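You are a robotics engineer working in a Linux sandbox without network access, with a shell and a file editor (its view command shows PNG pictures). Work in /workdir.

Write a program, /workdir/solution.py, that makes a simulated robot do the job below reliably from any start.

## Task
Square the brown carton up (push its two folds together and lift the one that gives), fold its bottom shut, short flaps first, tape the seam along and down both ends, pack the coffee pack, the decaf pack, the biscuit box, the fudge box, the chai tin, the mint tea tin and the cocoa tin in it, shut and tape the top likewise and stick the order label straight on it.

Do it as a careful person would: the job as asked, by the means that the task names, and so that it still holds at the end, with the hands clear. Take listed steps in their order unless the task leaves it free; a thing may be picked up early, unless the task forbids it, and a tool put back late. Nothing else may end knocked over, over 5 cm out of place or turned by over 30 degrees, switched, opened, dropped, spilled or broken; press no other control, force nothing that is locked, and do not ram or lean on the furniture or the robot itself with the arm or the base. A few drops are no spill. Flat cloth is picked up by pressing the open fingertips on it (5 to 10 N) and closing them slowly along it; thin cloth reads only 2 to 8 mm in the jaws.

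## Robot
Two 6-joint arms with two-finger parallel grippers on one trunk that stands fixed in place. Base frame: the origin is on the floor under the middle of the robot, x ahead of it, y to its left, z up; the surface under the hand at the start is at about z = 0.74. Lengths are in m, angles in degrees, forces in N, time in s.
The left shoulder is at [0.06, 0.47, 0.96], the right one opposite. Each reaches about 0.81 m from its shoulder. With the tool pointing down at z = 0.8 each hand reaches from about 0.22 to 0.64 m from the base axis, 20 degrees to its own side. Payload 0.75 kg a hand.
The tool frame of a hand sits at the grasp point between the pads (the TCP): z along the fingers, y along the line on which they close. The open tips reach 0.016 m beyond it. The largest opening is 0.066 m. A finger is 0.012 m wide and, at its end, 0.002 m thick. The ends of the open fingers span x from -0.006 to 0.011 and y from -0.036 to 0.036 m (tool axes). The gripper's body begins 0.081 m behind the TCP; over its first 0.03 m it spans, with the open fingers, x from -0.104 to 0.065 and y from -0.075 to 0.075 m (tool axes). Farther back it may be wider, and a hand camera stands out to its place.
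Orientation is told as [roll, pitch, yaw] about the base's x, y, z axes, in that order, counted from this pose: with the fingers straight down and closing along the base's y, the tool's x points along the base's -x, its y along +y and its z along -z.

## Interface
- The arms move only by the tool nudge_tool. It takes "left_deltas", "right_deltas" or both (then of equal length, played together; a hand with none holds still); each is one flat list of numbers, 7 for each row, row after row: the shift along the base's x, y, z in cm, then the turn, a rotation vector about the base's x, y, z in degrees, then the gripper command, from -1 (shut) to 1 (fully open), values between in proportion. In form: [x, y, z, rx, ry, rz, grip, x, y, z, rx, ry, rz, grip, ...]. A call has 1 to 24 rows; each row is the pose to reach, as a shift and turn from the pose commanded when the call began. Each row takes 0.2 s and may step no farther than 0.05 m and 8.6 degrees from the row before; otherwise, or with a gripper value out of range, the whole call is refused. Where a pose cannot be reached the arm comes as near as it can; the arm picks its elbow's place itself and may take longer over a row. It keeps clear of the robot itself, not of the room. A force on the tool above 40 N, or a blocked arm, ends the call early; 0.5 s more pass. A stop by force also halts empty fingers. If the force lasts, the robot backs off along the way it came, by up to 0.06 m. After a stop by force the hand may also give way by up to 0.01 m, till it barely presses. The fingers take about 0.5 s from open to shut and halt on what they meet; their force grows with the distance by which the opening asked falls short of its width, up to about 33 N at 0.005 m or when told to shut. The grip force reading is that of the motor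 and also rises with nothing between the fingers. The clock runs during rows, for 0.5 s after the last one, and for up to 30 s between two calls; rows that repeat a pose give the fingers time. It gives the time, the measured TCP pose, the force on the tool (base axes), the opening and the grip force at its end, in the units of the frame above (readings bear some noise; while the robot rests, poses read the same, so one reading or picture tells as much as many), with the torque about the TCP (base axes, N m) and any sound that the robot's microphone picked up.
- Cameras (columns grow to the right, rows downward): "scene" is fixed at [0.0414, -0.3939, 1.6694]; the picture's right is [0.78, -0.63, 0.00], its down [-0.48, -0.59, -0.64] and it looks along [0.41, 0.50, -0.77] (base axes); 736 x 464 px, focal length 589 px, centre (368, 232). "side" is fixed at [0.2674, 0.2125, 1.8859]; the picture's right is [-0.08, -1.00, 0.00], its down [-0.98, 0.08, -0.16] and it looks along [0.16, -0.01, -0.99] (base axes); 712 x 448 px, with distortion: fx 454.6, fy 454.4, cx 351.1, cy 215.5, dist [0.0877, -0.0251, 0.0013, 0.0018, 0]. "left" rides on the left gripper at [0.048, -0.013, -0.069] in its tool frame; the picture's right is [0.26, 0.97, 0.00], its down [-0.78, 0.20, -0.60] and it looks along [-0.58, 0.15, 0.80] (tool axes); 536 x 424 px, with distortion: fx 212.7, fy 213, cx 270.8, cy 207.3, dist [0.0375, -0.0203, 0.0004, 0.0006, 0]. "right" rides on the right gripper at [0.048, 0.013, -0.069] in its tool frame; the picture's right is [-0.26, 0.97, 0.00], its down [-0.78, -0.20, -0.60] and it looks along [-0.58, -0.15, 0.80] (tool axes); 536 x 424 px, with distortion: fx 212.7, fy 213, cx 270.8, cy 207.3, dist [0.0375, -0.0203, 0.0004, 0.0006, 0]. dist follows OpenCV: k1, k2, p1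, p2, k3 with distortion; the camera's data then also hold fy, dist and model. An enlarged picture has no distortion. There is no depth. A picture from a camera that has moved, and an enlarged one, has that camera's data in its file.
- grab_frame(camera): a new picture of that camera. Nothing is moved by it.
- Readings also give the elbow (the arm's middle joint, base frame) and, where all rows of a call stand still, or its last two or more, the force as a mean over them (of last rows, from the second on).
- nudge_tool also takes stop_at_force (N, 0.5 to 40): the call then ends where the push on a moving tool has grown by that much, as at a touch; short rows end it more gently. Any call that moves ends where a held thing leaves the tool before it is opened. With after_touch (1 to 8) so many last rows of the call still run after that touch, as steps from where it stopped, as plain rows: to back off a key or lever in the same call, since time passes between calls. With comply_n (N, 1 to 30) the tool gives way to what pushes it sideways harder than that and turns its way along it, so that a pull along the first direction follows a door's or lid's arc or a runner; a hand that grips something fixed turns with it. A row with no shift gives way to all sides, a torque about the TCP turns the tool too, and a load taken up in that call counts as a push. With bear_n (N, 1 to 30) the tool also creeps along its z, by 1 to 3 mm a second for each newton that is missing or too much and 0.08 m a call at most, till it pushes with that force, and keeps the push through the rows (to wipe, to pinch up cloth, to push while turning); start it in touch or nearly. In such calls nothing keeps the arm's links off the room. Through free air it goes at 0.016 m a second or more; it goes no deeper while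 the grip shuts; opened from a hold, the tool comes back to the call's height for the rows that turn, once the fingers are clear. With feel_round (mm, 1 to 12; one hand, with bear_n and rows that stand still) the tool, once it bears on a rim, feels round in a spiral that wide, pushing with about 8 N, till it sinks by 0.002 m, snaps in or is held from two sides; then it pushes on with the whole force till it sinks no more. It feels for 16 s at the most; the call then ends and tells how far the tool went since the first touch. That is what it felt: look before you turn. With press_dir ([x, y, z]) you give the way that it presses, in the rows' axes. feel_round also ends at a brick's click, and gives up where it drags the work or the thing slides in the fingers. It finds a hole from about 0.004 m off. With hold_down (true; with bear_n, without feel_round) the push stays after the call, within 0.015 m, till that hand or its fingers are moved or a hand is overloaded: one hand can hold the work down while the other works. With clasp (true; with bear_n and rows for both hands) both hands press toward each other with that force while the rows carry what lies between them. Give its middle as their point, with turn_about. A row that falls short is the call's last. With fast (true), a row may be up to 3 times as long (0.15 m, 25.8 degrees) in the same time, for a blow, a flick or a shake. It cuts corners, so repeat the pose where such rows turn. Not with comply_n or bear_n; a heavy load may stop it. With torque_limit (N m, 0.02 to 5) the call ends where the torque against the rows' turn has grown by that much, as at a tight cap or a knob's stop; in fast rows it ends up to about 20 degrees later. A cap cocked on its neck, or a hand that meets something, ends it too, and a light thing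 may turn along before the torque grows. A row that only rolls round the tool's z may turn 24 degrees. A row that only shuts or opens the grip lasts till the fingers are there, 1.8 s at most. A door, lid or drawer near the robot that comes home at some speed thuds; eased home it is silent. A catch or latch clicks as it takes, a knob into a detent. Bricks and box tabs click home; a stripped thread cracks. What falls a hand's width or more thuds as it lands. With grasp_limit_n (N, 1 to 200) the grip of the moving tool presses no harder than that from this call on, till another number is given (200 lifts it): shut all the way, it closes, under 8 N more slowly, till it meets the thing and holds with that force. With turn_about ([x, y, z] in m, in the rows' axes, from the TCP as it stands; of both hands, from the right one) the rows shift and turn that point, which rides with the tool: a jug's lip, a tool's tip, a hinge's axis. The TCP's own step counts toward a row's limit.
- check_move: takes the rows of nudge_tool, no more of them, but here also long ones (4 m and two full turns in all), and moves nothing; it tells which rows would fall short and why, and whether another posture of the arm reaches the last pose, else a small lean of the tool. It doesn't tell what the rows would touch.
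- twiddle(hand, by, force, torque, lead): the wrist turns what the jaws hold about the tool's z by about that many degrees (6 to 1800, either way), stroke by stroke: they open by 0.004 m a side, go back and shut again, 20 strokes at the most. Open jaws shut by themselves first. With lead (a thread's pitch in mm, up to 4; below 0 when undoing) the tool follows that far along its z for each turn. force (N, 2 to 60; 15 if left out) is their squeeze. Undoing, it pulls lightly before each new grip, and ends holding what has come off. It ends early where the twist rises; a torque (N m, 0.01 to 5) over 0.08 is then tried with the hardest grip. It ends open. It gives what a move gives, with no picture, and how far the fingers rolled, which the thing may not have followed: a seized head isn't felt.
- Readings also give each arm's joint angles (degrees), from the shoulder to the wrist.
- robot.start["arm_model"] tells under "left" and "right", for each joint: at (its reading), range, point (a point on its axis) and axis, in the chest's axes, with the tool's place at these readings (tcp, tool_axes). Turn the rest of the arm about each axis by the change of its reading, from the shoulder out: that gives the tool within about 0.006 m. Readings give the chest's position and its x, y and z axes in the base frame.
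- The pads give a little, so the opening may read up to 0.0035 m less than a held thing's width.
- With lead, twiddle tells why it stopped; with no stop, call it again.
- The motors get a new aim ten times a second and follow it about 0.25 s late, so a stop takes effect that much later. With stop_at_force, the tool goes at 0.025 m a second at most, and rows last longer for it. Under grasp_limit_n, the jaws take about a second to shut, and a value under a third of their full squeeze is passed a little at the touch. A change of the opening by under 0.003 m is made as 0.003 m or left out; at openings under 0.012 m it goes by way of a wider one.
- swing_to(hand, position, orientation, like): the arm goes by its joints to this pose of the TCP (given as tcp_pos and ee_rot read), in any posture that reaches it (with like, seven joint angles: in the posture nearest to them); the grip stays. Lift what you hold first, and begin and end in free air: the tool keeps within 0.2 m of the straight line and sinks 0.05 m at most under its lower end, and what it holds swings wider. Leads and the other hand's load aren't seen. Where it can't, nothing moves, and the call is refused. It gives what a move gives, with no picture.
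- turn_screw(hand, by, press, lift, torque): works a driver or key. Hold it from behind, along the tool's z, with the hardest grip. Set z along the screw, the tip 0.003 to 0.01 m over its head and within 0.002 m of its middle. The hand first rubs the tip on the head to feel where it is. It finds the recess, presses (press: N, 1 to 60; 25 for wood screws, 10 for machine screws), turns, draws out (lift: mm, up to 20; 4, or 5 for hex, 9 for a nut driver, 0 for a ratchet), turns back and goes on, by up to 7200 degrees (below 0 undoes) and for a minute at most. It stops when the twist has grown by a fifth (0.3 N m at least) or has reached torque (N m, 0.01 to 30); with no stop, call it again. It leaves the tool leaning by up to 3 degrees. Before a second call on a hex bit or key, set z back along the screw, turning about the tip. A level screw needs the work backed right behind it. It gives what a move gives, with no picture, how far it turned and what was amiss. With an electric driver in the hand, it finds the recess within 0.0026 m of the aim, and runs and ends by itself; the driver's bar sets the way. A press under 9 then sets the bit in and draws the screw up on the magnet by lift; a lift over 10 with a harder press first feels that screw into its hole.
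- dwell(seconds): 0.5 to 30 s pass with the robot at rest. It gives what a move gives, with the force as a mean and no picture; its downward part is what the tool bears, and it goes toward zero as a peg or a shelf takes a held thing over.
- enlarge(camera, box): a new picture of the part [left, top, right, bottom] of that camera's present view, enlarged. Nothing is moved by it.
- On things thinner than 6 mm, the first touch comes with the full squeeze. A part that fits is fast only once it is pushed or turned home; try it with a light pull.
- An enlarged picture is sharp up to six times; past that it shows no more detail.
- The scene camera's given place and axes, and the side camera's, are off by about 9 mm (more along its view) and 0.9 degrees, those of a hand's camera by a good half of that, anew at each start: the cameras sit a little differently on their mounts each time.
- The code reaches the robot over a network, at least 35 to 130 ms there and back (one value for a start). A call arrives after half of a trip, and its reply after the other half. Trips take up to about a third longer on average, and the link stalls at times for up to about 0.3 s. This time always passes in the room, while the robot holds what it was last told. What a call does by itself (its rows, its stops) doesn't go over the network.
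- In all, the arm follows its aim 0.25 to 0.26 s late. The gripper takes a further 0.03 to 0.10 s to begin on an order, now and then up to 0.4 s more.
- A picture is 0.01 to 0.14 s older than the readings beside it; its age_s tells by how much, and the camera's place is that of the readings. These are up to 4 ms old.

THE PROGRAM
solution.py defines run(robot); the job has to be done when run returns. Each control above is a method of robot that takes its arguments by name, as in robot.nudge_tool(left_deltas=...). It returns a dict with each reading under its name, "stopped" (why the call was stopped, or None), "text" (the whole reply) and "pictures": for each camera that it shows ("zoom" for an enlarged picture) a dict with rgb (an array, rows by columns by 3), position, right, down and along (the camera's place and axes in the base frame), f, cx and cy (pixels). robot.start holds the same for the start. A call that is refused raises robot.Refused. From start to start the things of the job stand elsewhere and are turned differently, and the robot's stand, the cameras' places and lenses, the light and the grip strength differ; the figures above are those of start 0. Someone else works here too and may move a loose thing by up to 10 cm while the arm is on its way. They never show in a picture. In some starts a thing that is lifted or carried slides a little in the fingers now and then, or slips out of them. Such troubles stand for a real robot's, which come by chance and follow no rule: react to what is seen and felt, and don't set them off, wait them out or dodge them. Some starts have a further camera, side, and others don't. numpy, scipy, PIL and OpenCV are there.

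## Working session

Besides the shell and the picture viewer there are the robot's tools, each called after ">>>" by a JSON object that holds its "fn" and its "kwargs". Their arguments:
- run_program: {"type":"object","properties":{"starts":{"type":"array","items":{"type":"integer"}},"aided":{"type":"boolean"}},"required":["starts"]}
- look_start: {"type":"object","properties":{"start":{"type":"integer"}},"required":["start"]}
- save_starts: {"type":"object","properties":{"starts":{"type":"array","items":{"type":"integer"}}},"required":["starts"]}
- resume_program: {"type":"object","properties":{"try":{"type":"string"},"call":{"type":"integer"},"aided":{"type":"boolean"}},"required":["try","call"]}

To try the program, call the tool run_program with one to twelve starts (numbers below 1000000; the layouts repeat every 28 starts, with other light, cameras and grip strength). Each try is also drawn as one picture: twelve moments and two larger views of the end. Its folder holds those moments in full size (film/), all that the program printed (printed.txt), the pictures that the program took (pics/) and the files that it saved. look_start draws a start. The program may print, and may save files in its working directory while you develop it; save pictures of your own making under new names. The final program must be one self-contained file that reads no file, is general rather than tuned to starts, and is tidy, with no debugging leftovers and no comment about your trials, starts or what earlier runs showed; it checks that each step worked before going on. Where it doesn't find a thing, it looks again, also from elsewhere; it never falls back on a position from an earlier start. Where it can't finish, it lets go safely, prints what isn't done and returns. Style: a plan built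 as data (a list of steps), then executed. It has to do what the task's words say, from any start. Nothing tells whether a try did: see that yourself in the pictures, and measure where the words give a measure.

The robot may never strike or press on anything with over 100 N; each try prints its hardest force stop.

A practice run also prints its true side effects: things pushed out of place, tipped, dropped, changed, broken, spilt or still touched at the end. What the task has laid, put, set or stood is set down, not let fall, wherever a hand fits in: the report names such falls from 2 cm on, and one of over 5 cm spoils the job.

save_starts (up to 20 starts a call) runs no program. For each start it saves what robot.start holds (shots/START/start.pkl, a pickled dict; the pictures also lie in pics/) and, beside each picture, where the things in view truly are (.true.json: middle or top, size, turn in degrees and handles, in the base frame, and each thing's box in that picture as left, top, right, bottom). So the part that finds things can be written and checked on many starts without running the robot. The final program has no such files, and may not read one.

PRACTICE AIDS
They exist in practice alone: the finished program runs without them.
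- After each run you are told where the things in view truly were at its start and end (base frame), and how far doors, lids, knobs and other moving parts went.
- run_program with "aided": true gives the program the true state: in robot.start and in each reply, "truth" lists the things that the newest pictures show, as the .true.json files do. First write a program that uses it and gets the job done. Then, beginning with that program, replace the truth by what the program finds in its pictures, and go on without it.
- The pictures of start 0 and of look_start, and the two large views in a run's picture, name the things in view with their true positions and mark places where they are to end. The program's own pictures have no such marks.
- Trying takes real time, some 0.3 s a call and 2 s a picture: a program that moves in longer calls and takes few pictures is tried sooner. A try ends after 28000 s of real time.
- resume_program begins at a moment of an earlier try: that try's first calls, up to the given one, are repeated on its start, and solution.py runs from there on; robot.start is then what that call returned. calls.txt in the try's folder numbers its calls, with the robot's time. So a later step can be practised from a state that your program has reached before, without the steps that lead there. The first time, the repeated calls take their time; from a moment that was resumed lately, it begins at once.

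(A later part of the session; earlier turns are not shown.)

```bash
cd /workdir; cat src/fold.py
```

```text
# ---------------------------------------------------------------- the job: the carton


def on_flap(top, outward, along, fold, radius, off=0.0):
    """A point on an upper flap's outer face, or so far off it, and that face's normal; `outward` tells which flap."""
    hinge = outward * (vec(LENGTH, WIDTH, 0) + BOARD) / 2 + along + Z * (HINGES[int(outward[1] != 0)] - HINGES[1])
    c, s = math.cos(math.radians(fold)), math.sin(math.radians(fold))
    normal = outward * c + Z * s
    return top @ (hinge + radius * (Z * c - outward * s) + (BOARD + off) * normal), top.R @ normal


def pinch(flap, along, depth, skew, roll):
    """The tool pose that has a flap between the pads, so far from its free edge."""
    return flap.pose @ Pose((along, 0, FLAP - depth), tool_axes(rot(Y, skew) @ -Z, roll * Y))


def at_fold(carton, shear, forward, up=0.0, width=0.066):
    """The right hand's pose, leaning forward, with its outer fingertip at the lying carton's fold that gives."""
    fold = vec(0, -0.117, 0.003 + up) - WIDTH * rot(X, -shear) @ Y
    return carton.ground @ fingertip(fold, rot(X, np.interp(shear, [10, 90], [15, 40])) @ tool_axes(lean(forward, 0), Y), -width / 2)


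class Folder(Eyes):
    """Squares, moves, folds and turns the carton."""

    def lean_for_fold(self):
        return best_of([(less(ease(self.right, [at_fold(self.carton, shear, forward) for shear in (FLAT, 60, 133)], enough=5), abs(forward - 8) / 10), forward)
                        for forward in (0, 8, 15, 22, 30, 38)], "reach the carton's fold")

    def free_fold(self):
        """Slides the flat carton away from what leaves the right hand too little room at its fold."""
        rig, right, carton = self.rig, self.right, self.carton
        hand = lambda across, up: at_fold(carton, FLAT, self.lean_for_fold(), up).shifted(across * carton.ground.R[:, 1])
        lack = 0.003 - rig.clearance(right, 0.066, self.obstacles(carton)[1:])(hand(-0.026, 0))
        if lack < 0 or carton.state[SHEAR] > 6:
            return
        shift = (lack + 0.012) * carton.ground.R[:, 1]
        for item in self.goods.values():
            if gap_to(carton.bulk(), item.pose @ block(item.size) - shift) < 0.005:
                self.fetch(item)
        self.approach(carton, lambda: ({right: [hand(0.07, 0.07)]}, None))
        rig.move(right, hand(0.07, 0.016), speed=0.1)
        rig.push(right, hand(0.07, 0.004), hand(0.07, 0.004).shifted(shift), load=-4 * Z, speed=0.04)
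        rig.move(right, right.aim.shifted(0.07 * Z))
        carton.expect([0, 1], carton.state[:2] + shift[:2])
        self.watch()

    def square(self):
        """Pushes the flat carton's folds together, raises the one that gives and creases the tube open.

        It gives only to a push between its two layers, so the fingertips find their height from the table.
        On the way up the right jaws narrow, till they sit on the corner and can press it down.
        """
        rig, left, right, carton = self.rig, self.left, self.right, self.carton
        first = FLAT if carton.state[SHEAR] < 6 else min(carton.state[SHEAR], 80)
        width = lambda shear: np.interp(shear, [max(first, 30), max(first + 10, 70)], [0.066, 0.014])
        straddle = lambda shear, forward, up=0.0: at_fold(carton, shear, forward, up, width(shear))

        def fence(shear, x):
            up = np.interp(shear, [62, 100], [0, 0.065])
            axes = tool_axes(lean(np.interp(shear, [30, 62, 100], [18, 24, 58]), -90), Y)
            return carton.ground @ fingertip(vec(x, 0.124 - up / math.tan(math.radians(shear)), 0.004 + up), axes, -0.004)

        def plan():
            across, room = carton.ground.R[:, 1], rig.clearance(left, 0.008, self.obstacles(carton)[1:])
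            stand = lambda x: fence(first, x).shifted(0.008 * across + 0.003 * Z)
            places = [(less(ease(left, [stand(x), fence(100, x)], room), 100 * abs(x)), x) for x in (0, -0.015, 0.015, -0.03, 0.03)]
            if all(score is None for score, _ in places):
                self.fetch(min(self.goods.values(), key=lambda item: item.gap(stand(0).p)))
                return plan()
            x, forward = best_of(places, "hold the carton's fold"), self.lean_for_fold()
            return {left: [stand(x).shifted(0.075 * Z)], right: [straddle(first, forward).shifted(0.07 * Z - 0.026 * across)]}, (x, forward)

        def squeeze(*shears):
            """Takes the fingers along with the folds; gives how far they are apart in the end."""
            rig.follow({left: [fence(s, x) for s in shears], right: [straddle(s, forward, up) for s in shears]}, speed=0.07, touching=self.arms,
                       grips={right: [jaws(width(s)) for s in shears]},
                       loads={left: [-0.85 * (push(s) @ across) * across - np.interp(s, [55, 62], [4, 0]) * Z for s in shears],
                              right: [push(s) for s in shears]})
            return norm(left.pose @ vec(0.0025, 0, 0.016) - right.pose @ vec(0.0025, -0.033, 0.016))

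        x, forward = self.approach(carton, plan)
        across, up = carton.ground.R[:, 1], (0.001, 0.0025, -0.0005)[self.attempt % 3] if first == FLAT else 0.0
        ready = {left: fence(first, x).shifted(0.008 * across + 0.003 * Z), right: straddle(first, forward).shifted(-0.026 * across)}
        push = lambda s: (carton.ground.R @ unit(LENGTH * Y + WIDTH * rot(X, -s) @ Y) * np.interp(s, [FLAT, 5, 10, 20, 45, 90], [6, 21, 21, 15, 8, 3])
                          - np.interp(s, [80, 100], [0, 6]) * Z)
        rig.grip(left, 0.008, grasp_limit_n=200)
        rig.follow({arm: [pose.shifted(0.01 * Z)] for arm, pose in ready.items()}, speed=0.1)
        rig.settle(left, right, within=0.003)
        rig.follow({arm: [pose] for arm, pose in ready.items()}, speed=0.05, touching=self.arms)
        if first == FLAT:
            rig.follow({left: [ready[left].shifted(-0.005 * Z)], right: [ready[right].shifted(-0.011 * Z)]},
                       loads=dict.fromkeys(self.arms, -2 * Z), speed=0.03, touching=self.arms)
            up += (right.pose @ vec(0.0025, -0.033, 0.016))[2] - TABLE - 0.006 * math.sin(math.radians(forward))
            for gap in (0.026, 0.02, 0.014, 0.008):
                rig.move(right, straddle(first, forward, up).shifted(-gap * across), speed=0.03)
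            carton.expect([0, 1], carton.state[:2] + 0.008 * across[:2])  # the left fingertip keeps its hold on the table
        rig.follow({left: [fence(first, x)], right: [straddle(first, forward, up)]}, loads={left: -4 * Z}, speed=0.03, touching=self.arms)
        apart = squeeze(first, first)
        if first == FLAT and not 0.005 < apart - squeeze(5, 10, 20, 30) < 0.026:
            squeeze(20, 10, first)
            rig.follow({arm: [pose, pose.shifted(0.08 * Z)] for arm, pose in ready.items()}, touching=self.arms)
            raise Failed("the fold doesn't give")
        squeeze(*[s for s in (10, 20, 30, 40, 50, 55, 62, 70, 80, 90, 100) if s > (30 if first == FLAT else first)])
        rig.push(left, left.aim.shifted(0.02 * across), left.aim.shifted(0.14 * across + 0.06 * Z), speed=0.2)
        rig.push(right, *[straddle(s, forward) for s in (110, 120, 133)], load=[push(s) for s in (110, 120, 133)], speed=0.07)
        rig.wait(8)
        rig.push(right, *[straddle(s, forward) for s in (125, 115, 105, 95, 85)], load=np.outer([-5, -5, -4, -2, 0], Z), speed=0.08)
        rig.move(right, right.aim.back(0.06))
        carton.expect(SHEAR, 88)
        self.watch()

    def is_square(self):
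        return abs(self.carton.state[SHEAR] - 90) < 10

    def carry_by_flap(self, options, way, what):
        """Pinches a flap in the easiest of some manners and takes the carton along a way.

        A manner is (cost, arm, flap, how far the pinch may bend it at first, along, depth, skew, roll).
        """
        rig, carton = self.rig, self.carton
        hover = lambda pose, distance: pose.back(distance).shifted(0.02 * Z)

        def plan():
            scored, around = [], self.obstacles(carton)
            for cost, arm, number, bend, *manner in options:
                flap = carton.pieces[number]
                pose = pinch(flap, *manner)
                first = pose.turned(flap.pose.R[:, 0], bend)
                poses = [place @ carton.pose.inv() @ pose for place in way()]
                score = ease(arm, [hover(first, 0.06), first] + poses + [poses[-1].back(0.06)], enough=4)
                beside = [block for piece in carton.pieces[4:] if piece is not flap for block in piece.bulk()]
                if score and ease(arm, [first], rig.clearance(arm, 0.045, beside)) and ease(arm, poses, rig.clearance(arm, 0.045, around)):
                    scored.append((score - cost, (arm, first, pose)))
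            arm, first, _ = choice = best_of(scored, what)
            return {arm: [hover(first, 0.045)]}, choice

        arm, first, pose = self.approach(carton, plan)
        rig.move(arm, first, speed=0.08, grip=jaws(0.045))
        if rig.grip(arm, 0, grasp_limit_n=200) < 0.0008:
            raise Failed("the flap isn't between the fingers")
        rig.push(arm, *[place @ carton.pose.inv() @ pose for place in way()], speed=0.1, spin=35)
        rig.grip(arm, 0.04, hold=2)
        rig.move(arm, arm.aim.back(0.06))

    def stand_up(self):
        """Stands the tube on the work spot with its bottom flaps up."""
        carton = self.carton
        end = Pose(vec(*SPOT, TABLE + HINGES[1] + FLAP), np.column_stack([Y, X, -Z]))
        half = vec(LENGTH / 2 + BOARD, WIDTH / 2 + BOARD, HINGES[1] + FLAP)

        def way():
            poses = [carton.pose.toward(end, t) for t in np.linspace(0, 1, 17)]
            return [Pose(vec(*pose.p[:2], TABLE + np.abs(pose.R[2]) @ half + 0.04), pose.R) for pose in poses] + [end]

        self.carry_by_flap([(abs(skew - 30) / 10 + 80 * along - bend / 4, arm, LOWER[1], bend, -arm.side * along, 0.012, -arm.side * skew, roll)
                            for arm, bend, along, skew, roll in product(self.arms, (0, -8, -14), (0, 0.025, 0.06), (30, 45), (1, -1))],
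                           way, "stand the carton up")
        carton.lying = False
        carton.arrange(np.r_[SPOT, 90, 90, np.zeros(8)])
        self.watch()

    def is_standing(self):
        return not self.carton.lying

    def shift(self, yaw, lift):
        """Brings the carton onto the work spot at a yaw, by an upright long flap."""
        carton = self.carton
        end = lambda: Pose(vec(*SPOT, carton.pose.p[2]), rot(Z, yaw))
        way = lambda: [carton.pose.toward(end(), t).shifted(lift * Z) for t in np.linspace(0, 1, 7)] + [end()]
        for _ in range(4):
            if carton.pose.is_near(end(), 0.015, 5) or self.are_folded(LONG, 25):
                return
            self.carry_by_flap([(abs(skew) / 20 + abs(carton.state[flap]) / 3, arm, flap, 0, 0, 0.016, skew, roll) for arm in self.arms
                                for flap in LONG for skew in (0, -20, 20, -35, 35) for roll in (1, -1)], way, "move the carton")
            carton.expect([0, 1, 2], [*SPOT, yaw])
            self.watch()
        raise Failed("the carton doesn't get to the work spot")

    def fold_short(self, most, slants):
        """Folds both short flaps in, past level, and holds them there till the creases keep them down."""
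        rig, carton = self.rig, self.carton

        def hand(arm, fold, off=0.0):
            top = carton.top.turned(Z, 180 * (carton.state[2] < 0))
            point, normal = on_flap(top, arm.side * X, -0.042 * Y, fold, 0.055, off)
            slant = np.tan(np.radians([np.interp(fold, [0, most], slants), 25]))
            return fingertip(point, top.R @ tool_axes(-vec(arm.side * slant[0], slant[1], 1), X)), normal

        def sweep(folds, force):
            rig.follow({arm: [hand(arm, fold)[0] for fold in folds] for arm in self.arms}, speed=0.08, touching=self.arms,
                       loads={arm: [-force(fold) * hand(arm, fold)[1] for fold in folds] for arm in self.arms})

        first = lambda: min(0, *carton.state[SHORT])
        self.approach(carton, lambda: ({arm: [hand(arm, first(), 0.03)[0].shifted(0.06 * Z)] for arm in self.arms}, None))
        rig.follow({arm: [arm.aim] * 3 + [hand(arm, first(), 0.014)[0]] for arm in self.arms}, grips=dict.fromkeys(self.arms, -1), grasp_limit_n=200)
        rig.settle(*self.arms, within=0.003)
        sweep(np.linspace(first(), most, 14), lambda fold: np.interp(fold, [0, 70], [0, 6.5]))
        rig.wait(8)
        sweep(np.linspace(most - 15, most / 2, 5), lambda fold: np.interp(fold, [most / 2 + 15, most - 15], [0, 3]))
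        rig.follow({arm: [arm.aim.shifted(0.14 * Z)] for arm in self.arms})
        carton.expect(SHORT, 0.61 * most)
        self.watch()

    def are_folded(self, flaps, least):
        return self.carton.state[flaps].min() > least

    def trap_short(self):
        """Wedges the springy short flaps down and folds one long flap over them, which then keeps them in."""
        rig, left, right, carton = self.rig, self.left, self.right, self.carton
        wedge = lambda: carton.top @ fingertip(vec(0.052, 0.015, -0.008), rot(Y, -20) @ tool_axes(lean(12, 90), -X), -0.034)

        def hand(fold):
            pose = max((fingertip(vec(0.097, (WIDTH + BOARD) / 2, 0.055), tool_axes(lean(45, 180), roll * Y)) for roll in (1, -1)), key=lambda p: p.R[2, 0])
            return carton.top @ pose.turned(X, fold, Y * (WIDTH + BOARD) / 2)

        first = lambda: hand(carton.state[LONG[0]])
        self.approach(carton, lambda: ({left: [wedge().shifted(0.14 * Z)], right: [first().back(0.065)]}, None))
        rig.follow({left: [wedge().shifted(0.06 * Z)], right: [first()]}, speed=0.08, grips={right: jaws(0.033)})
        if rig.grip(right, 0, grasp_limit_n=200) < 0.0008:
            raise Failed("the flap isn't between the fingers")
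        rig.push(left, wedge(), load=-3 * Z)
        rig.push(right, *map(hand, (10, 20, 30, 45)), load=-4 * Z, spin=25)
        rig.push(left, wedge().shifted(0.14 * Z), wedge().shifted(0.15 * Z + 0.1 * Y), speed=0.12)
        rig.push(right, hand(55), hand(70), load=-4 * Z, spin=25)
        rig.wait(4)
        rig.push(right, hand(55), hand(40), spin=25)
        rig.grip(right, 0.033, hold=2)
        rig.move(right, hand(40).back(0.07))
        carton.expect(LONG[0], 40)
        self.watch()

    def fold_long(self):
        """Folds both long flaps shut; the left hand stays on them, a finger on each.

        Stiff flaps are folded together, each backing the other; one that is creased is pinned down first.
        """
        rig, left, right, carton = self.rig, self.left, self.right, self.carton

        def hand(arm, share, off=0.0):
            first = carton.state[LONG[arm is right]]
            fold = np.interp(share, [0, 1], [np.interp(first, [-90, 0, 8, 48], [-90, 0, 0, 38]), 90])
            point, normal = on_flap(carton.top, arm.side * Y, X * (-0.027 if arm is left else -0.05), fold, np.interp(fold, [0, 45], [0.076, 0.064]), off)
            axes = carton.top.R @ tool_axes(lean(45 if arm is left else 52, -90 * arm.side), -X)
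            return fingertip(point, axes, -0.033 * (arm is left)), normal * np.clip(0.2 + 4.5 * share, 0, 1)

        def sweep(shares, forces):
            rig.follow({arm: [hand(arm, share)[0] for share in shares[arm]] for arm in self.arms}, speed=0.06, touching=self.arms,
                       loads={arm: [-force * hand(arm, share)[1] for share in shares[arm]] for arm, force in zip(self.arms, forces)})

        self.approach(carton, lambda: ({arm: [hand(arm, 0, 0.04)[0].shifted(0.04 * Z)] for arm in self.arms}, None))
        rig.follow({arm: [arm.aim] * 2 + [hand(arm, 0, 0.014)[0]] for arm in self.arms}, grips={right: -1}, grasp_limit_n=200)
        rig.settle(left, right, within=0.003)
        before, shares = carton.pose, np.linspace(0, 1, 10)
        if carton.state[LONG[0]] > 20:
            sweep({left: shares, right: [0]}, (7, 0))
            sweep({left: [1], right: shares}, (14, 7))
        else:
            sweep({left: shares, right: shares}, (7, 7))
        pivot = left.aim @ vec(0.0025, -0.033, 0.016)
        way = [left.aim.turned(carton.top.R[:, 1], 7, pivot).turned(Z, turn, pivot) for turn in (0, 13, 26, 38)] + [left.aim.turned(Z, 38, pivot)]
        rig.push(left, *way, load=np.outer([-7, -7, -7, -7, -15], Z), spin=25)
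        self.holding = left.aim
        rig.move(right, right.aim.shifted(0.015 * Z), right.aim.back(0.12).shifted(0.03 * Z))
        carton.expect(UPPER, 90)
        self.watch(right)
        if not (self.are_folded(LONG, 80) and before.is_near(carton.pose, 0.02, 6)):
            raise Failed("a long flap isn't held down")

    def turn_over(self):
        """Takes the carton between two fingertips below its middle, so that its weight helps as they roll it over, and sets it down."""
        rig, carton = self.rig, self.carton

        def hand(arm, x, height, roll, off=0.0):
            along = lean(79, -90 * arm.side)
            axes = tool_axes(along, rot(along, roll * arm.side) @ (-arm.side * X))
            return carton.pose @ fingertip(vec(x, arm.side * (WIDTH / 2 + BOARD + off), TABLE + height - carton.pose.p[2]), axes)

        def go(*way, force=6.0, **options):
            rig.follow({arm: [hand(arm, *point) for point in way] for arm in self.arms}, speed=0.1, touching=self.arms,
                       loads={arm: -arm.side * force * carton.pose.R[:, 1] for arm in self.arms}, **options)

        self.approach(carton, lambda: ({arm: [hand(arm, 0.012, 0.15, -55, 0.06)] for arm in self.arms}, None))
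        rig.follow({arm: [arm.aim] * 3 + [hand(arm, 0.012, 0.101, -55, 0.012)] for arm in self.arms}, grips=dict.fromkeys(self.arms, -1), grasp_limit_n=200)
        rig.settle(*self.arms)
        go((0.012, 0.101, -55), hold=1)
        go((0.012, 0.21, -55))
        go((0.027, 0.21, 20), (0.042, 0.21, 90))
        go((0.042, 0.15, 90), hold=4)
        go((0.002, 0.12, 110), (-0.018, 0.0905, 130))
        go((-0.018, 0.0905, 130, 0.005), (-0.018, 0.11, 130, 0.04), (-0.018, 0.16, 130, 0.06), force=0.0)

    def is_open_side_up(self):
        """Whether the carton stands with its taped side out of sight."""
        carton = self.carton
        carton.expect(LOWER + UPPER, [90] * 4 + [0] * 4)
        if taped_share(self.watch(), carton.top.shifted((FLAP - BOARD) * Z), SEAM) > 0.5:
            carton.expect(LOWER + UPPER, [0] * 4 + [90] * 4)
        return not self.are_folded(LONG, 45)
```

```bash
cd /workdir; cat src/rig.py; awk 'NR>=195 && NR<=250' runs/195_start21/calls.txt | cut -c1-200
```

```text
# ---------------------------------------------------------------- moving

ROW_TIME, MOST_ROWS, ROW_LIMIT = 0.2, 24, vec(0.049, 8.5)
JOINT_SWEEP = vec(1, 1, 1, 0.6, 0.6, 0.55)  # how much each joint moves the hand, by comparison
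EASY_RANGE = np.array([[-90, 110], [-60, 62], [50, 160], [-165, 165], [15, 118], [-168, 168]], float)


class Failed(Exception):
    """A step can't be done."""


class Overload(Failed):
    """A move was stopped by force; it has the rows that are left, {arm: [(pose, grip, force), ...]}."""

    def __init__(self, why, rows):
        super().__init__(why)
        self.rows = rows


class Rig:
    """Moves the two arms along paths of absolute poses."""

    def __init__(self, robot, obstacles):
        self.robot, self.obstacles = robot, obstacles
        self.left, self.right = Arm("left", robot.start), Arm("right", robot.start)
        self.arms = [self.left, self.right]
        self.reply, self.sounds = robot.start, []

    def take(self, reply):
        """Takes in the readings and sounds of a reply; fails if the call was cut short."""
        self.reply = reply
        self.sounds += [sound for line in reply["text"].splitlines() if line.startswith("heard:") for sound in line[6:].replace(",", " ").split()]
        for arm in self.arms:
            arm.read(reply)
        short = np.array(re.findall(r"short by ([\d.]+) m and ([\d.]+) degrees", reply["text"]), float).reshape(-1, 2)
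        stopped = reply.get("stopped") or ("a pose was out of reach" if np.any(short > (0.012, 4)) else None)
        if stopped:
            for arm in self.arms:
                arm.aim, arm.sent, arm.sense, arm.load = arm.pose, arm.told, np.zeros(6), np.zeros(3)
            raise Failed(stopped)

    def other(self, arm):
        return self.arms[arm is self.left]

    def wait(self, seconds):
        self.take(self.robot.dwell(seconds=seconds))

    def play(self, rows, touching=(), **options):
        """Plays {arm: [(pose, grip, force), ...]}, all of one length."""
        orders = {}
        for arm, own in rows.items():
            q, orders[arm] = arm.posture(arm.aim if arm in touching else arm.pose, arm.joints), [arm.sent]
            for pose, _, force in own:
                order, q = arm.order(pose, force, q)
                orders[arm].append(order)
        steps = []
        for k in range(len(own)):
            n = math.ceil(max((np.array(o[k].gap(o[k + 1])) / ROW_LIMIT).max() for o in orders.values()) + 1e-9)
            steps += [(k, (i + 1) / n) for i in range(n)]
        size = math.ceil(len(steps) / math.ceil(len(steps) / MOST_ROWS))
        for first in range(0, len(steps), size):
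            args = dict(options)
            for arm, own in rows.items():
                numbers = args[arm.name + "_deltas"] = []
                for k, share in steps[first:first + size]:
                    order = orders[arm][k].toward(orders[arm][k + 1], share)
                    numbers += map(float, [*(100 * (order.p - arm.sent.p)), *turn_of(order.R @ arm.sent.R.T), own[k][1]])
                arm.sent, (arm.aim, arm.grip, arm.load) = order, own[k]
            try:
                self.take(self.robot.nudge_tool(**args))
            except Failed as stop:
                row = re.search(r"row (\d+).*force on the tool", str(stop))
                if not row:
                    raise
                k = steps[first + max(int(row[1]) - 2, 0)][0]
                raise Overload(str(stop), {arm: own[k:] for arm, own in rows.items()})
        for arm in rows:
            if arm not in touching:
                arm.learn_sag()

    def follow(self, paths, speed=0.2, spin=40.0, grips=None, loads=None, hold=0, tries=3, **options):
        """Moves arms in step through {arm: [pose, ...]}, at so many m/s and degrees/s at most.

        `grips` and `loads` give an arm's gripper command and the force with which it is to push, for all of its poses or for each.
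        The joints' friction adds to the force that is read, so a push that is stopped by force goes on more gently.
        """
        rows = {arm: [] for arm in paths}
        legs = max(len(p) for p in paths.values())
        filled = lambda first, rest: [first] + list(rest) + [rest[-1]] * (legs - len(rest))
        way = {arm: filled(arm.aim, p) for arm, p in paths.items()}
        load = {arm: filled(arm.load, np.atleast_2d((loads or {}).get(arm, np.zeros(3)))) for arm in paths}
        for k in range(legs):
            gaps = np.array([[*way[arm][k].gap(way[arm][k + 1]), norm(load[arm][k + 1] - load[arm][k])] for arm in paths])
            n = max(1, math.ceil((gaps / vec(speed, spin, 15.0)).max() / ROW_TIME - 1e-6))
            for arm in paths:
                grip = np.broadcast_to((grips or {}).get(arm, arm.grip), legs)[k]
                rows[arm] += [(way[arm][k].toward(way[arm][k + 1], t), grip, (1 - t) * load[arm][k] + t * load[arm][k + 1])
                              for t in np.arange(1, n + 1) / n]
        for r in rows.values():
            r += [r[-1]] * hold
        pushing = {arm: [(arm.aim, arm.grip, arm.load)] for arm in self.arms if arm.load.any()}
        try:
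            self.play(rows, **options)
        except Overload as stop:
            if tries == 1 or not any(own[0][2].any() for own in stop.rows.values()):
                raise
            poses, grips, forces = ({arm: [row[k] for row in own] for arm, own in {**pushing, **stop.rows}.items()} for k in range(3))
            self.follow(poses, min(speed, 0.06), spin, grips, {arm: 0.85 * np.array(own) for arm, own in forces.items()},
                        tries=tries - 1, **{**options, "touching": list(poses)})

    def move(self, arm, *poses, grip=None, load=None, **options):
        self.follow({arm: poses}, grips={} if grip is None else {arm: grip}, loads={} if load is None else {arm: load}, **options)

    def push(self, arm, *poses, speed=0.05, **options):
        """A move in touch with something."""
        self.move(arm, *poses, speed=speed, touching=[arm], **options)

    def settle(self, *arms, within=0.0015):
        """Trims free arms onto their aims."""
        for _ in range(3):
            off = [arm for arm in arms if norm(arm.aim.p - arm.pose.p) > within]
            if off:
                self.follow({arm: [arm.aim] for arm in off})

    def grip(self, arm, width, hold=3, **options):
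        """Opens or shuts the jaws where they are; gives the opening that they reach."""
        self.push(arm, arm.aim, grip=jaws(width), load=arm.load, hold=hold, **options)
        return arm.opening

    def clearance(self, arm, opening, blocks=None):
        """A function that gives the free room round an arm at some joint angles, or at a pose.

        That is for the bare arm among some blocks, or else for the arm and its load among all there is.
        """
        other = self.other(arm)
        others, radii = (np.zeros((0, 3)), np.zeros(0)) if blocks else other.balls(other.joints + other.offsets, other.opening)
        at, axes, half = (np.array(part) for part in zip(*[(pose.p, pose.R, np.array(size) / 2) for pose, size in blocks or self.obstacles()]))

        def room(q):
            points, own = arm.balls(arm.postures(q)[0][0] if isinstance(q, Pose) else q, opening, not blocks)
            beyond = np.abs((points - at[:, None]) @ axes) - half[:, None]
            apart = np.linalg.norm(np.maximum(beyond, 0), axis=2) + np.minimum(beyond.max(2), 0)
            between = np.linalg.norm(points - others[:, None], axis=2) - radii[:, None] - 0.01
            return (np.vstack([apart, between]) - own).min()
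        return room

    def route(self, arm, pose, opening, margin=0.025):
        """Joint angles along a free way to a pose, straight in the joint angles but for a detour or two; nothing if there is none."""
        room = self.clearance(arm, opening)
        first, last = arm.posture(arm.aim, arm.joints) + arm.offsets, arm.postures(pose)[0][0]
        ends = [(q, room(q) - 0.002) for q in (first, last)]
        steps = lambda a, b, size: np.linspace(a, b, 1 + math.ceil(np.abs((b - a) * JOINT_SWEEP).max() / size + 1e-6))[1:]
        needed = lambda q: min(margin, *[spare + 0.0008 * max(0, np.abs((q - end) * JOINT_SWEEP).max() - 3) for end, spare in ends])
        free = lambda a, b: all(room(q) > needed(q) for size in (12, 2.5) for q in steps(a, b, size))
        is_open = lambda q: (arm.chain(q)[1] - arm.shoulder) @ heading(-arm.side * q[0]) > 0.14 and room(q) > margin
        length = lambda way: np.linalg.norm(np.diff(way, axis=0) * JOINT_SWEEP, axis=1).sum()
        dice = np.random.default_rng(0)
        detour = lambda t, spread: np.clip(first + t * (last - first) + dice.normal(0, spread, 6) * vec(1, 1, 1, 1.3, 1.3, 2), *EASY_RANGE.T)
        ways = [[first, last]] + sorted(([first, detour(dice.random(), dice.uniform(5, 30)), last] for _ in range(300)), key=length)
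        ways += sorted(([first, detour(0.1, 20), detour(0.9, 20), last] for _ in range(600)), key=length)
        for way in ways:
            if all(map(is_open, way[1:-1])) and all(free(a, b) for a, b in zip(way, way[1:])):
                return np.vstack([first] + [steps(a, b, 1) for a, b in zip(way, way[1:])])
        return None

    def travel(self, paths, grip=None, speed=0.22, spin=40.0):
        """Takes arms clear of everything to the first poses of {arm: [pose, ...]}, and straight on through the others.

        The grip is for empty hands.
        """
        opening = lambda arm: max(arm.opening, 0.033 * (1 + (-1 if grip is None else grip)))
        ways = {arm: self.route(arm, path[0], opening(arm)) for arm, path in paths.items()}
        blocked = [arm for arm in ways if ways[arm] is None]
        if len(blocked) == len(ways):
            raise Failed("the %s hand has no free way" % blocked[0].name)
        ways = {arm: paced(arm, way, 0.9 * ROW_TIME * vec(speed, spin)) for arm, way in ways.items() if arm not in blocked}
        if blocked or (len(ways) == 2 and meet(ways)):
            for arm in sorted(paths, key=lambda arm: arm in blocked):
                self.travel({arm: paths[arm]}, grip, speed, spin)
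        else:
            self.follow({arm: [arm.chain(q)[2] for q in way[:-1]] + list(paths[arm]) for arm, way in ways.items()},
                        speed, spin, {arm: grip for arm in ways if grip is not None and not arm.holds})

    def vantage(self, arm, target, eyes):
        """The handiest pose that has an arm's camera look at a target from one of some places, the first ones by choice."""
        room, options = self.clearance(arm, 0.066), []
        for rank, eye in enumerate(eyes):
            for roll in range(0, 360, 20):
                axes = tool_axes(target - eye, heading(roll)) @ rot(Y, 12)
                pose = Pose(eye - axes @ vec(0.048, -0.013 * arm.side, -0.069), axes)
                q, slack = arm.postures(pose)[0][0], arm.slack(pose)
                if slack > 3:
                    options.append((25 * rank + norm((q - arm.joints) * JOINT_SWEEP) / 2 - 2 * min(slack, 15), pose))
        for _, pose in sorted(options, key=lambda option: option[0]):
            if room(pose) > 0.03:
                return pose
        return None

    def look(self, arm):
        view = View(self.robot.grab_frame(camera=arm.name)["pictures"][arm.name], arm)
        if arm.grey is not None:
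            view.balance(arm.grey)
            view.clear = arm.clear
        return view


def gap_to(blocks, points):
    """How near some points come to some blocks."""
    return min(np.linalg.norm(np.maximum(np.abs(pose.inv() @ np.array(points)) - np.array(size) / 2, 0), axis=1).min() for pose, size in blocks)


def paced(arm, way, most):
    """Thins out the joint angles of a way, so that each step moves and turns the tool by about so much."""
    poses = [arm.chain(q)[2] for q in way]
    sizes = np.maximum([(np.array(a.gap(b)) / most).max() for a, b in zip(poses, poses[1:])], np.abs(np.diff(way, axis=0)).max(1) / 12)
    done = np.r_[0, np.cumsum(sizes)]
    return np.column_stack([np.interp(np.linspace(0, done[-1], math.ceil(done[-1] + 1e-6) + 1)[1:], done, joint) for joint in way.T])


def meet(ways):
    """Whether two arms come near each other when they go their ways in step."""
    for k in range(max(map(len, ways.values()))):
        (a, ra), (b, rb) = (arm.balls(way[min(k, len(way) - 1)], 0.066) for arm, way in ways.items())
        if (np.linalg.norm(a[:, None] - b, axis=2) - ra[:, None] - rb).min() < 0.03:
            return True
    return False
195 349.1 s nudge_tool
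196 349.2 s grab_frame
197 349.2 s grab_frame
198 352.8 s nudge_tool
199 352.8 s grab_frame
200 352.9 s grab_frame
201 357.2 s nudge_tool
202 357.3 s grab_frame
203 357.4 s grab_frame
204 362.1 s nudge_tool
205 362.1 s grab_frame
206 362.2 s grab_frame
207 365.0 s nudge_tool
208 366.4 s nudge_tool
209 367.8 s nudge_tool
210 369.2 s nudge_tool
211 372.5 s nudge_tool
212 372.6 s grab_frame
213 372.6 s grab_frame
214 376.1 s nudge_tool
215 376.2 s grab_frame
216 376.3 s grab_frame
217 380.4 s nudge_tool
218 380.5 s grab_frame
219 380.6 s grab_frame
220 385.6 s nudge_tool
221 385.6 s grab_frame
222 385.7 s grab_frame
223 388.6 s nudge_tool
224 390.0 s nudge_tool
225 391.4 s nudge_tool
226 392.8 s nudge_tool
227 396.1 s nudge_tool
228 396.2 s grab_frame
229 396.2 s grab_frame
230 399.7 s nudge_tool
231 399.8 s grab_frame
232 399.9 s grab_frame
233 404.4 s nudge_tool
234 404.4 s grab_frame
235 404.6 s grab_frame
236 407.2 s nudge_tool
237 407.3 s grab_frame
238 407.4 s grab_frame
239 410.9 s nudge_tool
240 411.0 s grab_frame
241 411.1 s grab_frame
242 414.8 s nudge_tool
243 414.8 s grab_frame
244 414.9 s grab_frame
245 419.6 s nudge_tool
246 419.7 s grab_frame
247 419.8 s grab_frame
248 423.5 s nudge_tool
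249 423.6 s grab_frame
250 423.7 s grab_frame
```

View /workdir/runs/195_start21/film/08_336s.png

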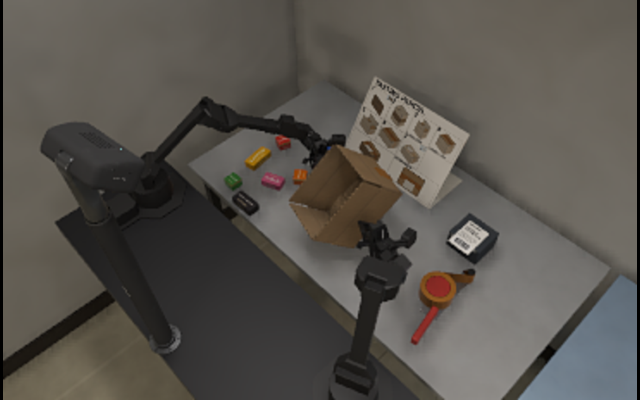

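```bash
cd /workdir; cat src/dev.py; awk 'NR>=170 && NR<=200' runs/195_start21/calls.txt | tr '\n' ';'; ls runs/195_start21; ls runs/195_start21/pics | tr '\n' ' ' | cut -c1-3000
```

```text
# ================================================================ DEV
import time, pickle, builtins, os, glob, traceback
from PIL import Image
np.set_printoptions(precision=4, suppress=True, linewidth=200)
_log = open('log.txt', 'w')
def print(*a, **k):
    builtins.print(*a, **k, file=_log); _log.flush()
def ints(v): return '(' + ','.join(str(int(round(float(x)))) for x in v) + ')'
class Quit(BaseException): pass
D = dict(truth={}, n=0, job=None, verbose=False)
def now(): return D['job'].rig.reply.get('time', -1)
def st(tag='', who='lr'):
    s = '   %s t=%.1f' % (tag, now())
    for a in D['job'].arms:
        if a.name[0] in who: s += ' | %s p%s e%s r%.1f F%s o%.1f' % (a.name[0], ints(1000*a.pose.p), ints(1000*(a.pose.p - a.aim.p)), a.pose.gap(a.aim)[1], ints(a.force), 1000*a.opening)
    print(s)
class Spy:
    def __init__(self, robot): self.robot, self.start, self.Refused = robot, robot.start, robot.Refused
    def __getattr__(self, k): return getattr(self.robot, k)
    def grab_frame(self, camera):
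        r = self.robot.grab_frame(camera=camera); D['truth'] = {t['name']: t for t in r.get('truth') or []}; D.setdefault('all', {}).update(D['truth']); D['shot'] = r
        return r
def snap(cam='scene', name=None, at=None, size=0.45):
    robot = D['job'].rig.robot; r = robot.grab_frame(cam); p = r['pictures'][cam]
    if at is not None:
        v = View(p); c = v.project(at)[0]; h = size / 2 * v.K[0, 0] / norm(v.pose.p - at); H, W = v.rgb.shape[:2]
        p = robot.enlarge(camera=cam, box=[int(b) for b in (max(0, c[0] - h * 1.5), max(0, c[1] - h), min(W, c[0] + h * 1.5), min(H, c[1] + h))])['pictures']['zoom']
    Image.fromarray(p['rgb']).save('%s.png' % (name or 's%04d' % now()))
def true_box(T=None):
    from scipy.optimize import least_squares
    T={k.replace('brown carton ',''):t for k,t in (T or D['truth']).items() if 'pivot' in t}
    if len(T)<2: return None
    phi=[t['now'] if k!='back wall' else 180-t['now'] for k,t in T.items() if 'wall' in k]
    def model(phi):
        c,s=math.cos(math.radians(phi)),math.sin(math.radians(phi)); u=vec(-c,s,0); n=vec(s,c,0); m={}
        for e,sg in (('bottom',-1),('top',1)):
            m['front %s flap'%e]=(-0.085*u+vec(0,-0.00175,0.051*sg),-sg*X); m['back %s flap'%e]=(0.085*u+vec(0,0.00175,0.051*sg),sg*X)
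            m['right %s flap'%e]=(-0.12*X-0.00175*n+0.047*sg*Z,sg*u); m['left %s flap'%e]=(0.12*X+0.00175*n+0.047*sg*Z,-sg*u)
        m['right wall']=(-0.12*X-0.085*u,-Z); m['back wall']=(-0.12*X+0.085*u,-Z); m['left wall']=(0.12*X+0.085*u,-Z)
        return m
    def res(x):
        P=Pose(x[:3],from_turn(x[3:6])); m=model(x[6])
        return np.concatenate([np.r_[P@m[k][0]-t['pivot'],0.05*(P.R@m[k][1]-t['axis'])] for k,t in T.items()]+[[(x[6]-p)*0.01 for p in phi],[(x[6]-90)*1e-5]])
    best=None
    for r in ([70,70,70],[0,0,0],[170,0,0],[0,170,0],[0,0,170],[120,120,0]):
        b=least_squares(res,np.r_[0.45,0,0.85,r,90]); best=b if best is None or b.cost<best.cost else best
        if best.cost<1e-5: break
    x=best.x
    return Pose(x[:3],from_turn(x[3:6])),x[6],{k.replace(' bottom flap','B').replace(' top flap','T'):round(t['now']) for k,t in T.items() if 'flap' in k}
def box_line(T=None):
    c=D['job'].carton; b=true_box(T); s='est %s y%.0f sh%.0f U%s'%(ints(1000*c.pose.p),c.state[2],c.state[3],ints(c.state[8:]))
    if b:
        B,phi,fl=b; hd=lambda P: math.degrees(math.atan2(P.R[1,0],P.R[0,0]))
        s+=' | err%s %.1f up%s phi%.0f '%(ints(1000*(c.pose.p-B.p)),wrap(hd(c.pose)-hd(B),180),ints(10*B.R[:,2]),phi)+' '.join(sorted('%s%s=%d'%(k[0],k[-1],v) for k,v in fl.items() if abs(v)>2))
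    return s
def thing_line(t):
    tr=next((v for k,v in D.get('all',{}).items() if k.endswith(t.name)),None)
    if t.pose is None: return t.name[:4]+' none'
    return '%s%s'%(t.name[:4],ints([*(1000*(t.state[:2]-tr['centre'][:2])),wrap(t.state[2]-tr['yaw'],t.period)])+('T%d'%tr['tilt'] if tr.get('tilt',0)>3 else '') if tr else '?')
def keep(views, tag):
    D['n'] += 1
    job=D['job']
    pickle.dump(dict(views=[dict(jpg=cv2.imencode('.png',v.rgb)[1],pose=(v.pose.p,v.pose.R),K=v.K,dist=v.dist,arm=v.arm.name,grey=v.arm.grey,clear=np.packbits(v.clear),tool=(v.arm.pose.p,v.arm.pose.R)) for v in views],
        carton=(job.carton.state,job.carton.lying),things={t.name:t.state for t in job.things},truth=D.get('all'),fresh=D['truth']),open('v%04d_%s.pkl'%(now(),tag),'wb'))
def wrapm(cls, name, after=None, before=None):
    if not hasattr(cls,name): return
    f=getattr(cls,name)
    def g(self,*a,**k):
        if before: before(self,*a,**k)
        r=f(self,*a,**k)
        if after: after(self,r,*a,**k)
        return r
    g.__name__=name; setattr(cls,name,g)
_refine,_match=refine,match
def refine(views,thing,*a,**k):
    r=_refine(views,thing,*a,**k); D['q']=r; D['views']=views; return r
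def match(views,thing,*a,**k):
    before=thing.state; r=_match(views,thing,*a,**k); D['m']=r; D['views']=views; D['moved']=thing.state-before; return r
_look=Rig.look
def _look2(self,arm):
    v=_look(self,arm); D.setdefault('recent',[]).append(D['truth']); return v
Rig.look=_look2
def merged(n):
    T={}
    for t in D['recent'][-n:]: T.update(t)
    return T
wrapm(Eyes,'watch',lambda j,r,*a:(print('   watch t=%.0f m%.2f q%.2f n%d'%(now(),D['m'],D['q'],len(r)),box_line(merged(len(a) or 2))),keep(r,'watch')))
def _conf(j,r,t,views):
    if t is j.carton:
        if not r or D['verbose']: print('   confirm',r,'m%.2f'%D['m'],ints(D['moved'][:3]*vec(1000,1000,1)),box_line(merged(len(views))))
    else: print('   confirm',r,'q%.2f'%D['q'],thing_line(t))
    keep(views,'confirm')
wrapm(Eyes,'confirm',_conf)
wrapm(Eyes,'pick_out',lambda j,r,t,v,a:(print('   pick_out',r,'q%.2f'%D.get('q',0),thing_line(t)),len(v)<5 and keep(v,'pick')))
wrapm(Eyes,'survey',lambda j,r:print('   ',*[thing_line(t) for t in j.things],box_line(D['all'])))
def gun_line(job):
    t=D['truth'].get('red tape gun'); h=job.held; h.arrange(h.state); P=h.pose@Pose((0,0,0.029))
    return 'gun %s %s '%(ints(1000*h.state[:3]),np.round(h.state[3:],1))+(t and 'err %s yaw %.1f tilt %.1f'%(ints(1000*job.carton.top.R.T@(P.p-t['centre'])),wrap(math.degrees(math.atan2(P.R[1,0],P.R[0,0]))-t['yaw']),math.degrees(math.acos(P.R[2,2]))-t['tilt']) or '')
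wrapm(Taper,'tape',lambda j,r,*a:D.update(taping=0),lambda j,*a:D.update(taping=1))
def _cg(j,r):
    q=_refine(D['views'],j.held,(0.01,0.001,0.005,1.5,8,2)); print('   check t=%.0f q%.2f'%(now(),q),gun_line(j)); keep(D['views'],'gun')
wrapm(Taper,'check_gun',_cg)
def roller_line(j):
    R,T=j.right,j.carton.top; P=T.inv()@R.pose@R.in_hand
    return 'roller %s tilt %.1f skew %.1f pitch %.0f F%s load %.1f o%.1f left %s'%(ints(1000*(P@j.gun.contact)),math.degrees(P.R[2,2]),math.degrees(P.R[0,2]),math.degrees(math.asin(-P.R[2,0])),ints(T.R.T@R.felt()),norm(R.load),1000*R.opening,ints(1000*(j.left.pose.p-j.left.aim.p)))
_take = Rig.take
def _take2(self, reply):
    extra = [l for l in reply['text'].split('\n') if not l.startswith(('time:', 'left_', 'right_', 'chest')) and 'joints allow' not in l and 'stops so far' not in l and l!='heard: rip']
    if extra: print('  >> t=%.1f' % reply.get('time', -1), ' / '.join(extra)[:170])
    _take(self, reply)
    if D['verbose']>1: st()
    if D.get('taping') and (D['verbose'] or 'snap' in reply['text']): print('     t=%.1f'%now(),roller_line(D['job']),'rip' if 'rip' in reply['text'] else '')
Rig.take = _take2
def flat(v):
    return ('Pose',v.p,v.R) if isinstance(v,Pose) else v
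def unflat(v):
    return Pose(v[1],v[2]) if isinstance(v,tuple) and len(v)==3 and isinstance(v[0],str) and v[0]=='Pose' else v
def plain(o): return {k:flat(v) for k,v in vars(o).items() if isinstance(v,(Pose,np.ndarray,int,float,bool,str,type(None),np.floating,np.bool_))}
def save(job,where):
    d=dict(where=where,job=plain(job),arms=[plain(a) for a in job.arms],things=[plain(t) for t in job.things],carton=plain(job.carton),truth=D.get('all'),held=job.held.state if job.right.holds is job.gun else None,holds=[a.holds and a.holds.name for a in job.arms])
    pickle.dump(d,open('/workdir/states/%s_%07.1f.pkl'%(os.getpid(),now()),'wb'))
def restore(job):
    t=job.rig.robot.start['time']; best=None
    if t<1: return (0,0)
    for f in sorted(glob.glob('/workdir/states/*.pkl'),key=os.path.getmtime):
        dt=t-float(f.split('_')[-1][:-4])
        if -25<dt<25:
            d=pickle.load(open(f,'rb')); e=sum(np.abs(s['joints']-a.joints).sum() for s,a in zip(d['arms'],job.arms))+0.02*abs(dt)
            if best is None or e<=best[0]+0.01: best=(e,d)
    print('resume',best and (round(best[0],2),best[1]['where']))
    d=best[1]; D['all']=d['truth'] or {}
    for o,s in zip([job,job.carton,*job.arms,*job.things],[d['job'],d['carton'],*d['arms'],*d['things']]): vars(o).update({k:unflat(v) for k,v in s.items() if o not in job.things or k in ('state','pose','on_table')})
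    job.carton.arrange(job.carton.state)
    for a in job.arms: a.read(job.rig.reply)
    for a,n in zip(job.arms,d.get('holds',[None,None])): a.carry(n and next(t for t in job.things if t.name==n),a.in_hand)
    if job.gun_home is None: job.gun_home=job.gun.state
    if d.get('held') is not None: job.held=HeldGun(job.gun,job.right); job.held.arrange(d['held'])
    return d['where']
def good_line(job,t):
    tr=D['truth'].get(t.name); T=job.carton.top; b=true_box(); T=T.shifted(b[0].p-job.carton.pose.p) if b else T
    return tr and 'at%s yaw %d tilt %d'%(ints(1000*(T.inv()@vec(*tr['centre']))),wrap(tr['yaw']-job.carton.state[2],t.period),tr['tilt'])
_search=search
def search(*a):
    D['search']=r=_search(*a); D['views']=a[0]; return r
wrapm(Packer,'sees_inside',lambda j,r,t:(print('   inside',r,'fit %.2f'%D['search'][1],good_line(j,t)),keep(D['views'],'packed')))
wrapm(Packer,'nudge',lambda j,r,t:print('   turned t=%.0f'%now(),ints(t.state*vec(1000,1000,1))),lambda j,t:print('   turn',t.name,ints(t.state*vec(1000,1000,1))))
wrapm(Packer,'lift',lambda j,a,t,c:print('   lifted %s t=%.0f %s g%s z%s o%.1f'%(t.name,now(),a.name,ints(1000*a.in_hand.inv().p),ints(100*a.in_hand.inv().R[:,2]),1000*a.opening)))
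wrapm(Packer,'spare_place',lambda j,r,a,b:print('   spare place',a.holds.name,ints(a.holds.state*vec(1000,1000,1))))
wrapm(Eyes,'set_down',lambda j,r,a,*b,**k:st('set down',a.name[0]))
_share=taped_share
def taped_share(views,*a):
    r=_share(views,*a); print('   taped share %.2f'%r); keep(views,'tape'); return r
def label_line(job):
    tr=D['truth'].get('order label'); return tr and 'label at%s yaw %.1f tilt %d'%(ints(1000*(job.carton.top.inv()@vec(*tr['centre']))),wrap(tr['yaw']+90-job.carton.state[2],180),tr['tilt'])
wrapm(Labeller,'is_labelled',lambda j,r:print('   labelled',r,label_line(j),box_line()))
wrapm(Labeller,'has_label',lambda j,r:print('   has label',r,'q%.2f'%D['q']))
_play=Rig.play
def _play2(self,rows,touching=(),**o):
    n=D.get('trace')
    if not n or not touching or not D.get('trace_on',lambda:True)(): return _play(self,rows,touching,**o)
    for k in range(0,len(next(iter(rows.values()))),n):
        _play(self,{a:r[k:k+n] for a,r in rows.items()},touching,**o); self.robot.grab_frame('scene'); b=true_box()
        s='   t=%.1f'%now()
        for a in touching: s+=' %s tip%s e%s F%s'%(a.name[0],ints(1000*(a.pose@vec(0.0025,0,0.016))),ints(1000*(a.pose.p-a.aim.p)),ints(a.felt()))
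        print(s,b and 'box%s x%s phi%.0f %s'%(ints(1000*b[0].p),ints(100*b[0].R[:,0]),b[1],' '.join('%s%s=%d'%(k[0],k[-1],v) for k,v in b[2].items() if abs(v)>2)))
        if D.get('snaps'): snap('scene',None,D['job'].carton.pose.p,0.4)
Rig.play=_play2
def _push_line(self,r,*a,**k):
    if D.get('tips') and D['step']==D['tips']: print('     t=%.1f'%now(),*['%s%s F%s'%(a.name[0],ints(1000*(a.pose@vec(0.0025,-0.033*(a.opening>0.03),0.016))),ints(a.felt())) for a in self.arms],'%.1f'%(1000*norm(self.left.pose@vec(0.0025,0,0.016)-self.right.pose@vec(0.0025,-0.033,0.016))))
wrapm(Rig,'follow',_push_line)
wrapm(Job,'recover',lambda j,r:(D.update(recovered=True),print('   recovered t=%.0f'%now())))
def run(robot):
    job=D['job']=Job(Spy(robot)); first=restore(job); t0=time.time(); first=globals().get('FIRST') or first
    def failed(e):
        st('FAILED'); snap('scene',None,job.carton.pose.p if job.carton.pose else vec(0.4,0,0.8),0.6); job.carton.pose and print('   ',box_line())
        if 'views' in D: keep(D['views'],'fail')
        D['fails']=D.get('fails',0)+1
        if D['fails']>MOST_FAILS: print('quit:',e); raise Quit()
    def logged(i,j,step,check=False):
        def f(job,*a):
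            if D.get('skip',0)>j and not check: return
            D['skip']=0; D['step']=(i,j)
            if STOP and (i,j)>=STOP: save(job,(i,j)); print('STEP %d.%d stop t=%.1f'%(i,j,now())); snap('scene','end',job.carton.pose.p); raise Quit()
            save(job,(i,j))
            if not check: print('STEP %d.%d %s %s t=%.1f'%(i,j,step.__name__,a[0] if a else '',now()))
            try: r=step(job,*a)
            except Failed as e: failed(e); raise
            except Exception: print(traceback.format_exc()); raise
            if check and not r:
                print('STEP %d.%d check false t=%.1f'%(i,j,now()))
                if not D.get('recovered'): failed('check')
            D['recovered']=False
            return r
        return f
    try:
        D['skip']=first[1]
        if 'experiment' in globals(): return experiment(job)
        for i,(name,steps,check) in enumerate(PLAN):
            own=lambda j,s,c=False:(logged(i,j,getattr(Job,s[0].__name__),c),*s[1:])
            if i>=first[0] and not do_stage(job,name,[own(j,s) for j,s in enumerate(steps)],own(len(steps),check,True)): print('NOT DONE',name); job.let_go(); break
        else:
            print('ALL DONE t=%.0f real %.0f'%(now(),time.time()-t0)); save(job,(len(PLAN),0)); snap('scene','end',job.carton.pose.p)
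    except Quit: pass
    except Exception: print(traceback.format_exc())
_play5=Rig.play
def _play6(self,rows,touching=(),**o):
    name=D.get('good'); job=D['job']; a=next(iter(rows))
    if not name or len(rows)>1 or not any(norm((r[0].p-job.carton.pose.p)[:2])<0.12 and r[0].p[2]<0.95 for r in rows[a]): return _play5(self,rows,touching,**o)
    for k in range(0,len(rows[a]),2):
        _play5(self,{a:rows[a][k:k+2]},touching or [a],**o); self.robot.grab_frame(a.name); T=job.carton.top.inv()
        print('   t=%.1f tcp%s e%s o%.0f F%s'%(now(),ints(1000*(T@a.pose.p)),ints(1000*T.R@(a.pose.p-a.aim.p)),1000*a.opening,ints(T.R@a.felt())),good_line(job,job.goods[name]))
Rig.play=_play6
170 305.5 s nudge_tool;171 305.6 s grab_frame;172 305.7 s grab_frame;173 308.1 s nudge_tool;174 308.2 s grab_frame;175 308.3 s grab_frame;176 311.7 s nudge_tool;177 311.8 s grab_frame;178 317.1 s nudge_tool;179 317.1 s grab_frame;180 321.2 s nudge_tool;181 324.8 s nudge_tool;182 325.6 s nudge_tool;183 325.7 s grab_frame;184 325.8 s grab_frame;185 327.4 s nudge_tool;186 328.2 s nudge_tool;187 329.0 s nudge_tool;188 330.2 s nudge_tool;189 332.1 s nudge_tool;190 336.5 s nudge_tool;191 338.5 s nudge_tool;192 340.4 s nudge_tool;193 342.6 s nudge_tool;194 345.9 s nudge_tool;195 349.1 s nudge_tool;196 349.2 s grab_frame;197 349.2 s grab_frame;198 352.8 s nudge_tool;199 352.8 s grab_frame;200 352.9 s grab_frame;calls.txt
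film
film.png
pics
printed.txt
solution.py
000_left.json 000_left.png 000_right.json 000_right.png 000_scene.json 000_scene.png 000_side.json 000_side.png 002_left.json 002_left.png 003_right.json 003_right.png 006_left.json 006_left.png 007_right.json 007_right.png 009_left.json 009_left.png 010_right.json 010_right.png 013_left.json 013_left.png 014_right.json 014_right.png 016_left.json 016_left.png 017_right.json 017_right.png 020_left.json 020_left.png 021_right.json 021_right.png 023_left.json 023_left.png 024_right.json 024_right.png 027_left.json 027_left.png 028_right.json 028_right.png 032_left.json 032_left.png 033_right.json 033_right.png 058_left.json 058_left.png 059_right.json 059_right.png 062_left.json 062_left.png 063_right.json 063_right.png 067_right.json 067_right.png 077_left.json 077_left.png 078_right.json 078_right.png 080_left.json 080_left.png 081_right.json 081_right.png 085_left.json 085_left.png 086_right.json 086_right.png 094_left.json 094_left.png 095_right.json 095_right.png 098_left.json 098_left.png 099_right.json 099_right.png 103_right.json 103_right.png 112_left.json 112_left.png 113_right.json 113_right.png 115_left.json 115_left.png 116_right.json 116_right.png 118_left.json 118_left.png 119_right.json 119_right.png 126_right.json 126_right.png 129_right.json 129_right.png 133_right.json 133_right.png 136_right.json 136_right.png 141_right.json 141_right.png 147_right.json 147_right.png 156_right.json 156_right.png 173_right.json 173_right.png 191_right.json 191_right.png 198_right.json 198_right.png 200_left.json 200_left.png 201_right.json 201_right.png 203_left.json 203_left.png 204_right.json 204_right.png 206_right.json 206_right.png 209_right.json 209_right.png 213_left.json 213_left.png 214_right.json 214_right.png 227_left.json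 227_left.png 228_right.json 228_right.png 230_left.json 230_left.png 231_right.json 231_right.png 234_left.json 234_left.png 235_right.json 235_right.png 237_left.json 237_left.png 238_right.json 238_right.png 244_left.json 244_left.png 245_right.json 245_right.png 248_left.json 248_left.png 249_right.json 249_right.png 251_left.json 251_left.png 252_right.json 252_right.png 254_left.json 254_left.png 255_right.json 255_right.png 262_left.json 262_left.png 263_right.json 263_right.png 265_left.json 265_left.png 266_right.json 266_right.png 268_left.json 268_left.png 269_right.json 269_right.png 271_left.json 271_left.png 272_right.json 272_right.png 274_left.json 274_left.png 275_right.json 275_right.png 277_left.json 277_left.png 278_right.json 278_right.png 281_left.json 281_left.png 282_right.json 282_right.png 284_left.json 284_left.png 285_right.json 285_right.png 287_left.json 287_left.png 288_right.json 288_right.png 290_left.json 290_left.png 291_right.json 291_right.png 293_left.json 293_left.png 294_right.json 294_right.png 301_left.json 301_left.png 302_right.json 302_right.png 304_left.json 304_left.png 305_right.json 305_right.png 307_left.json 307_left.png 308_right.json 308_right.png 310_left.json 310_
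```

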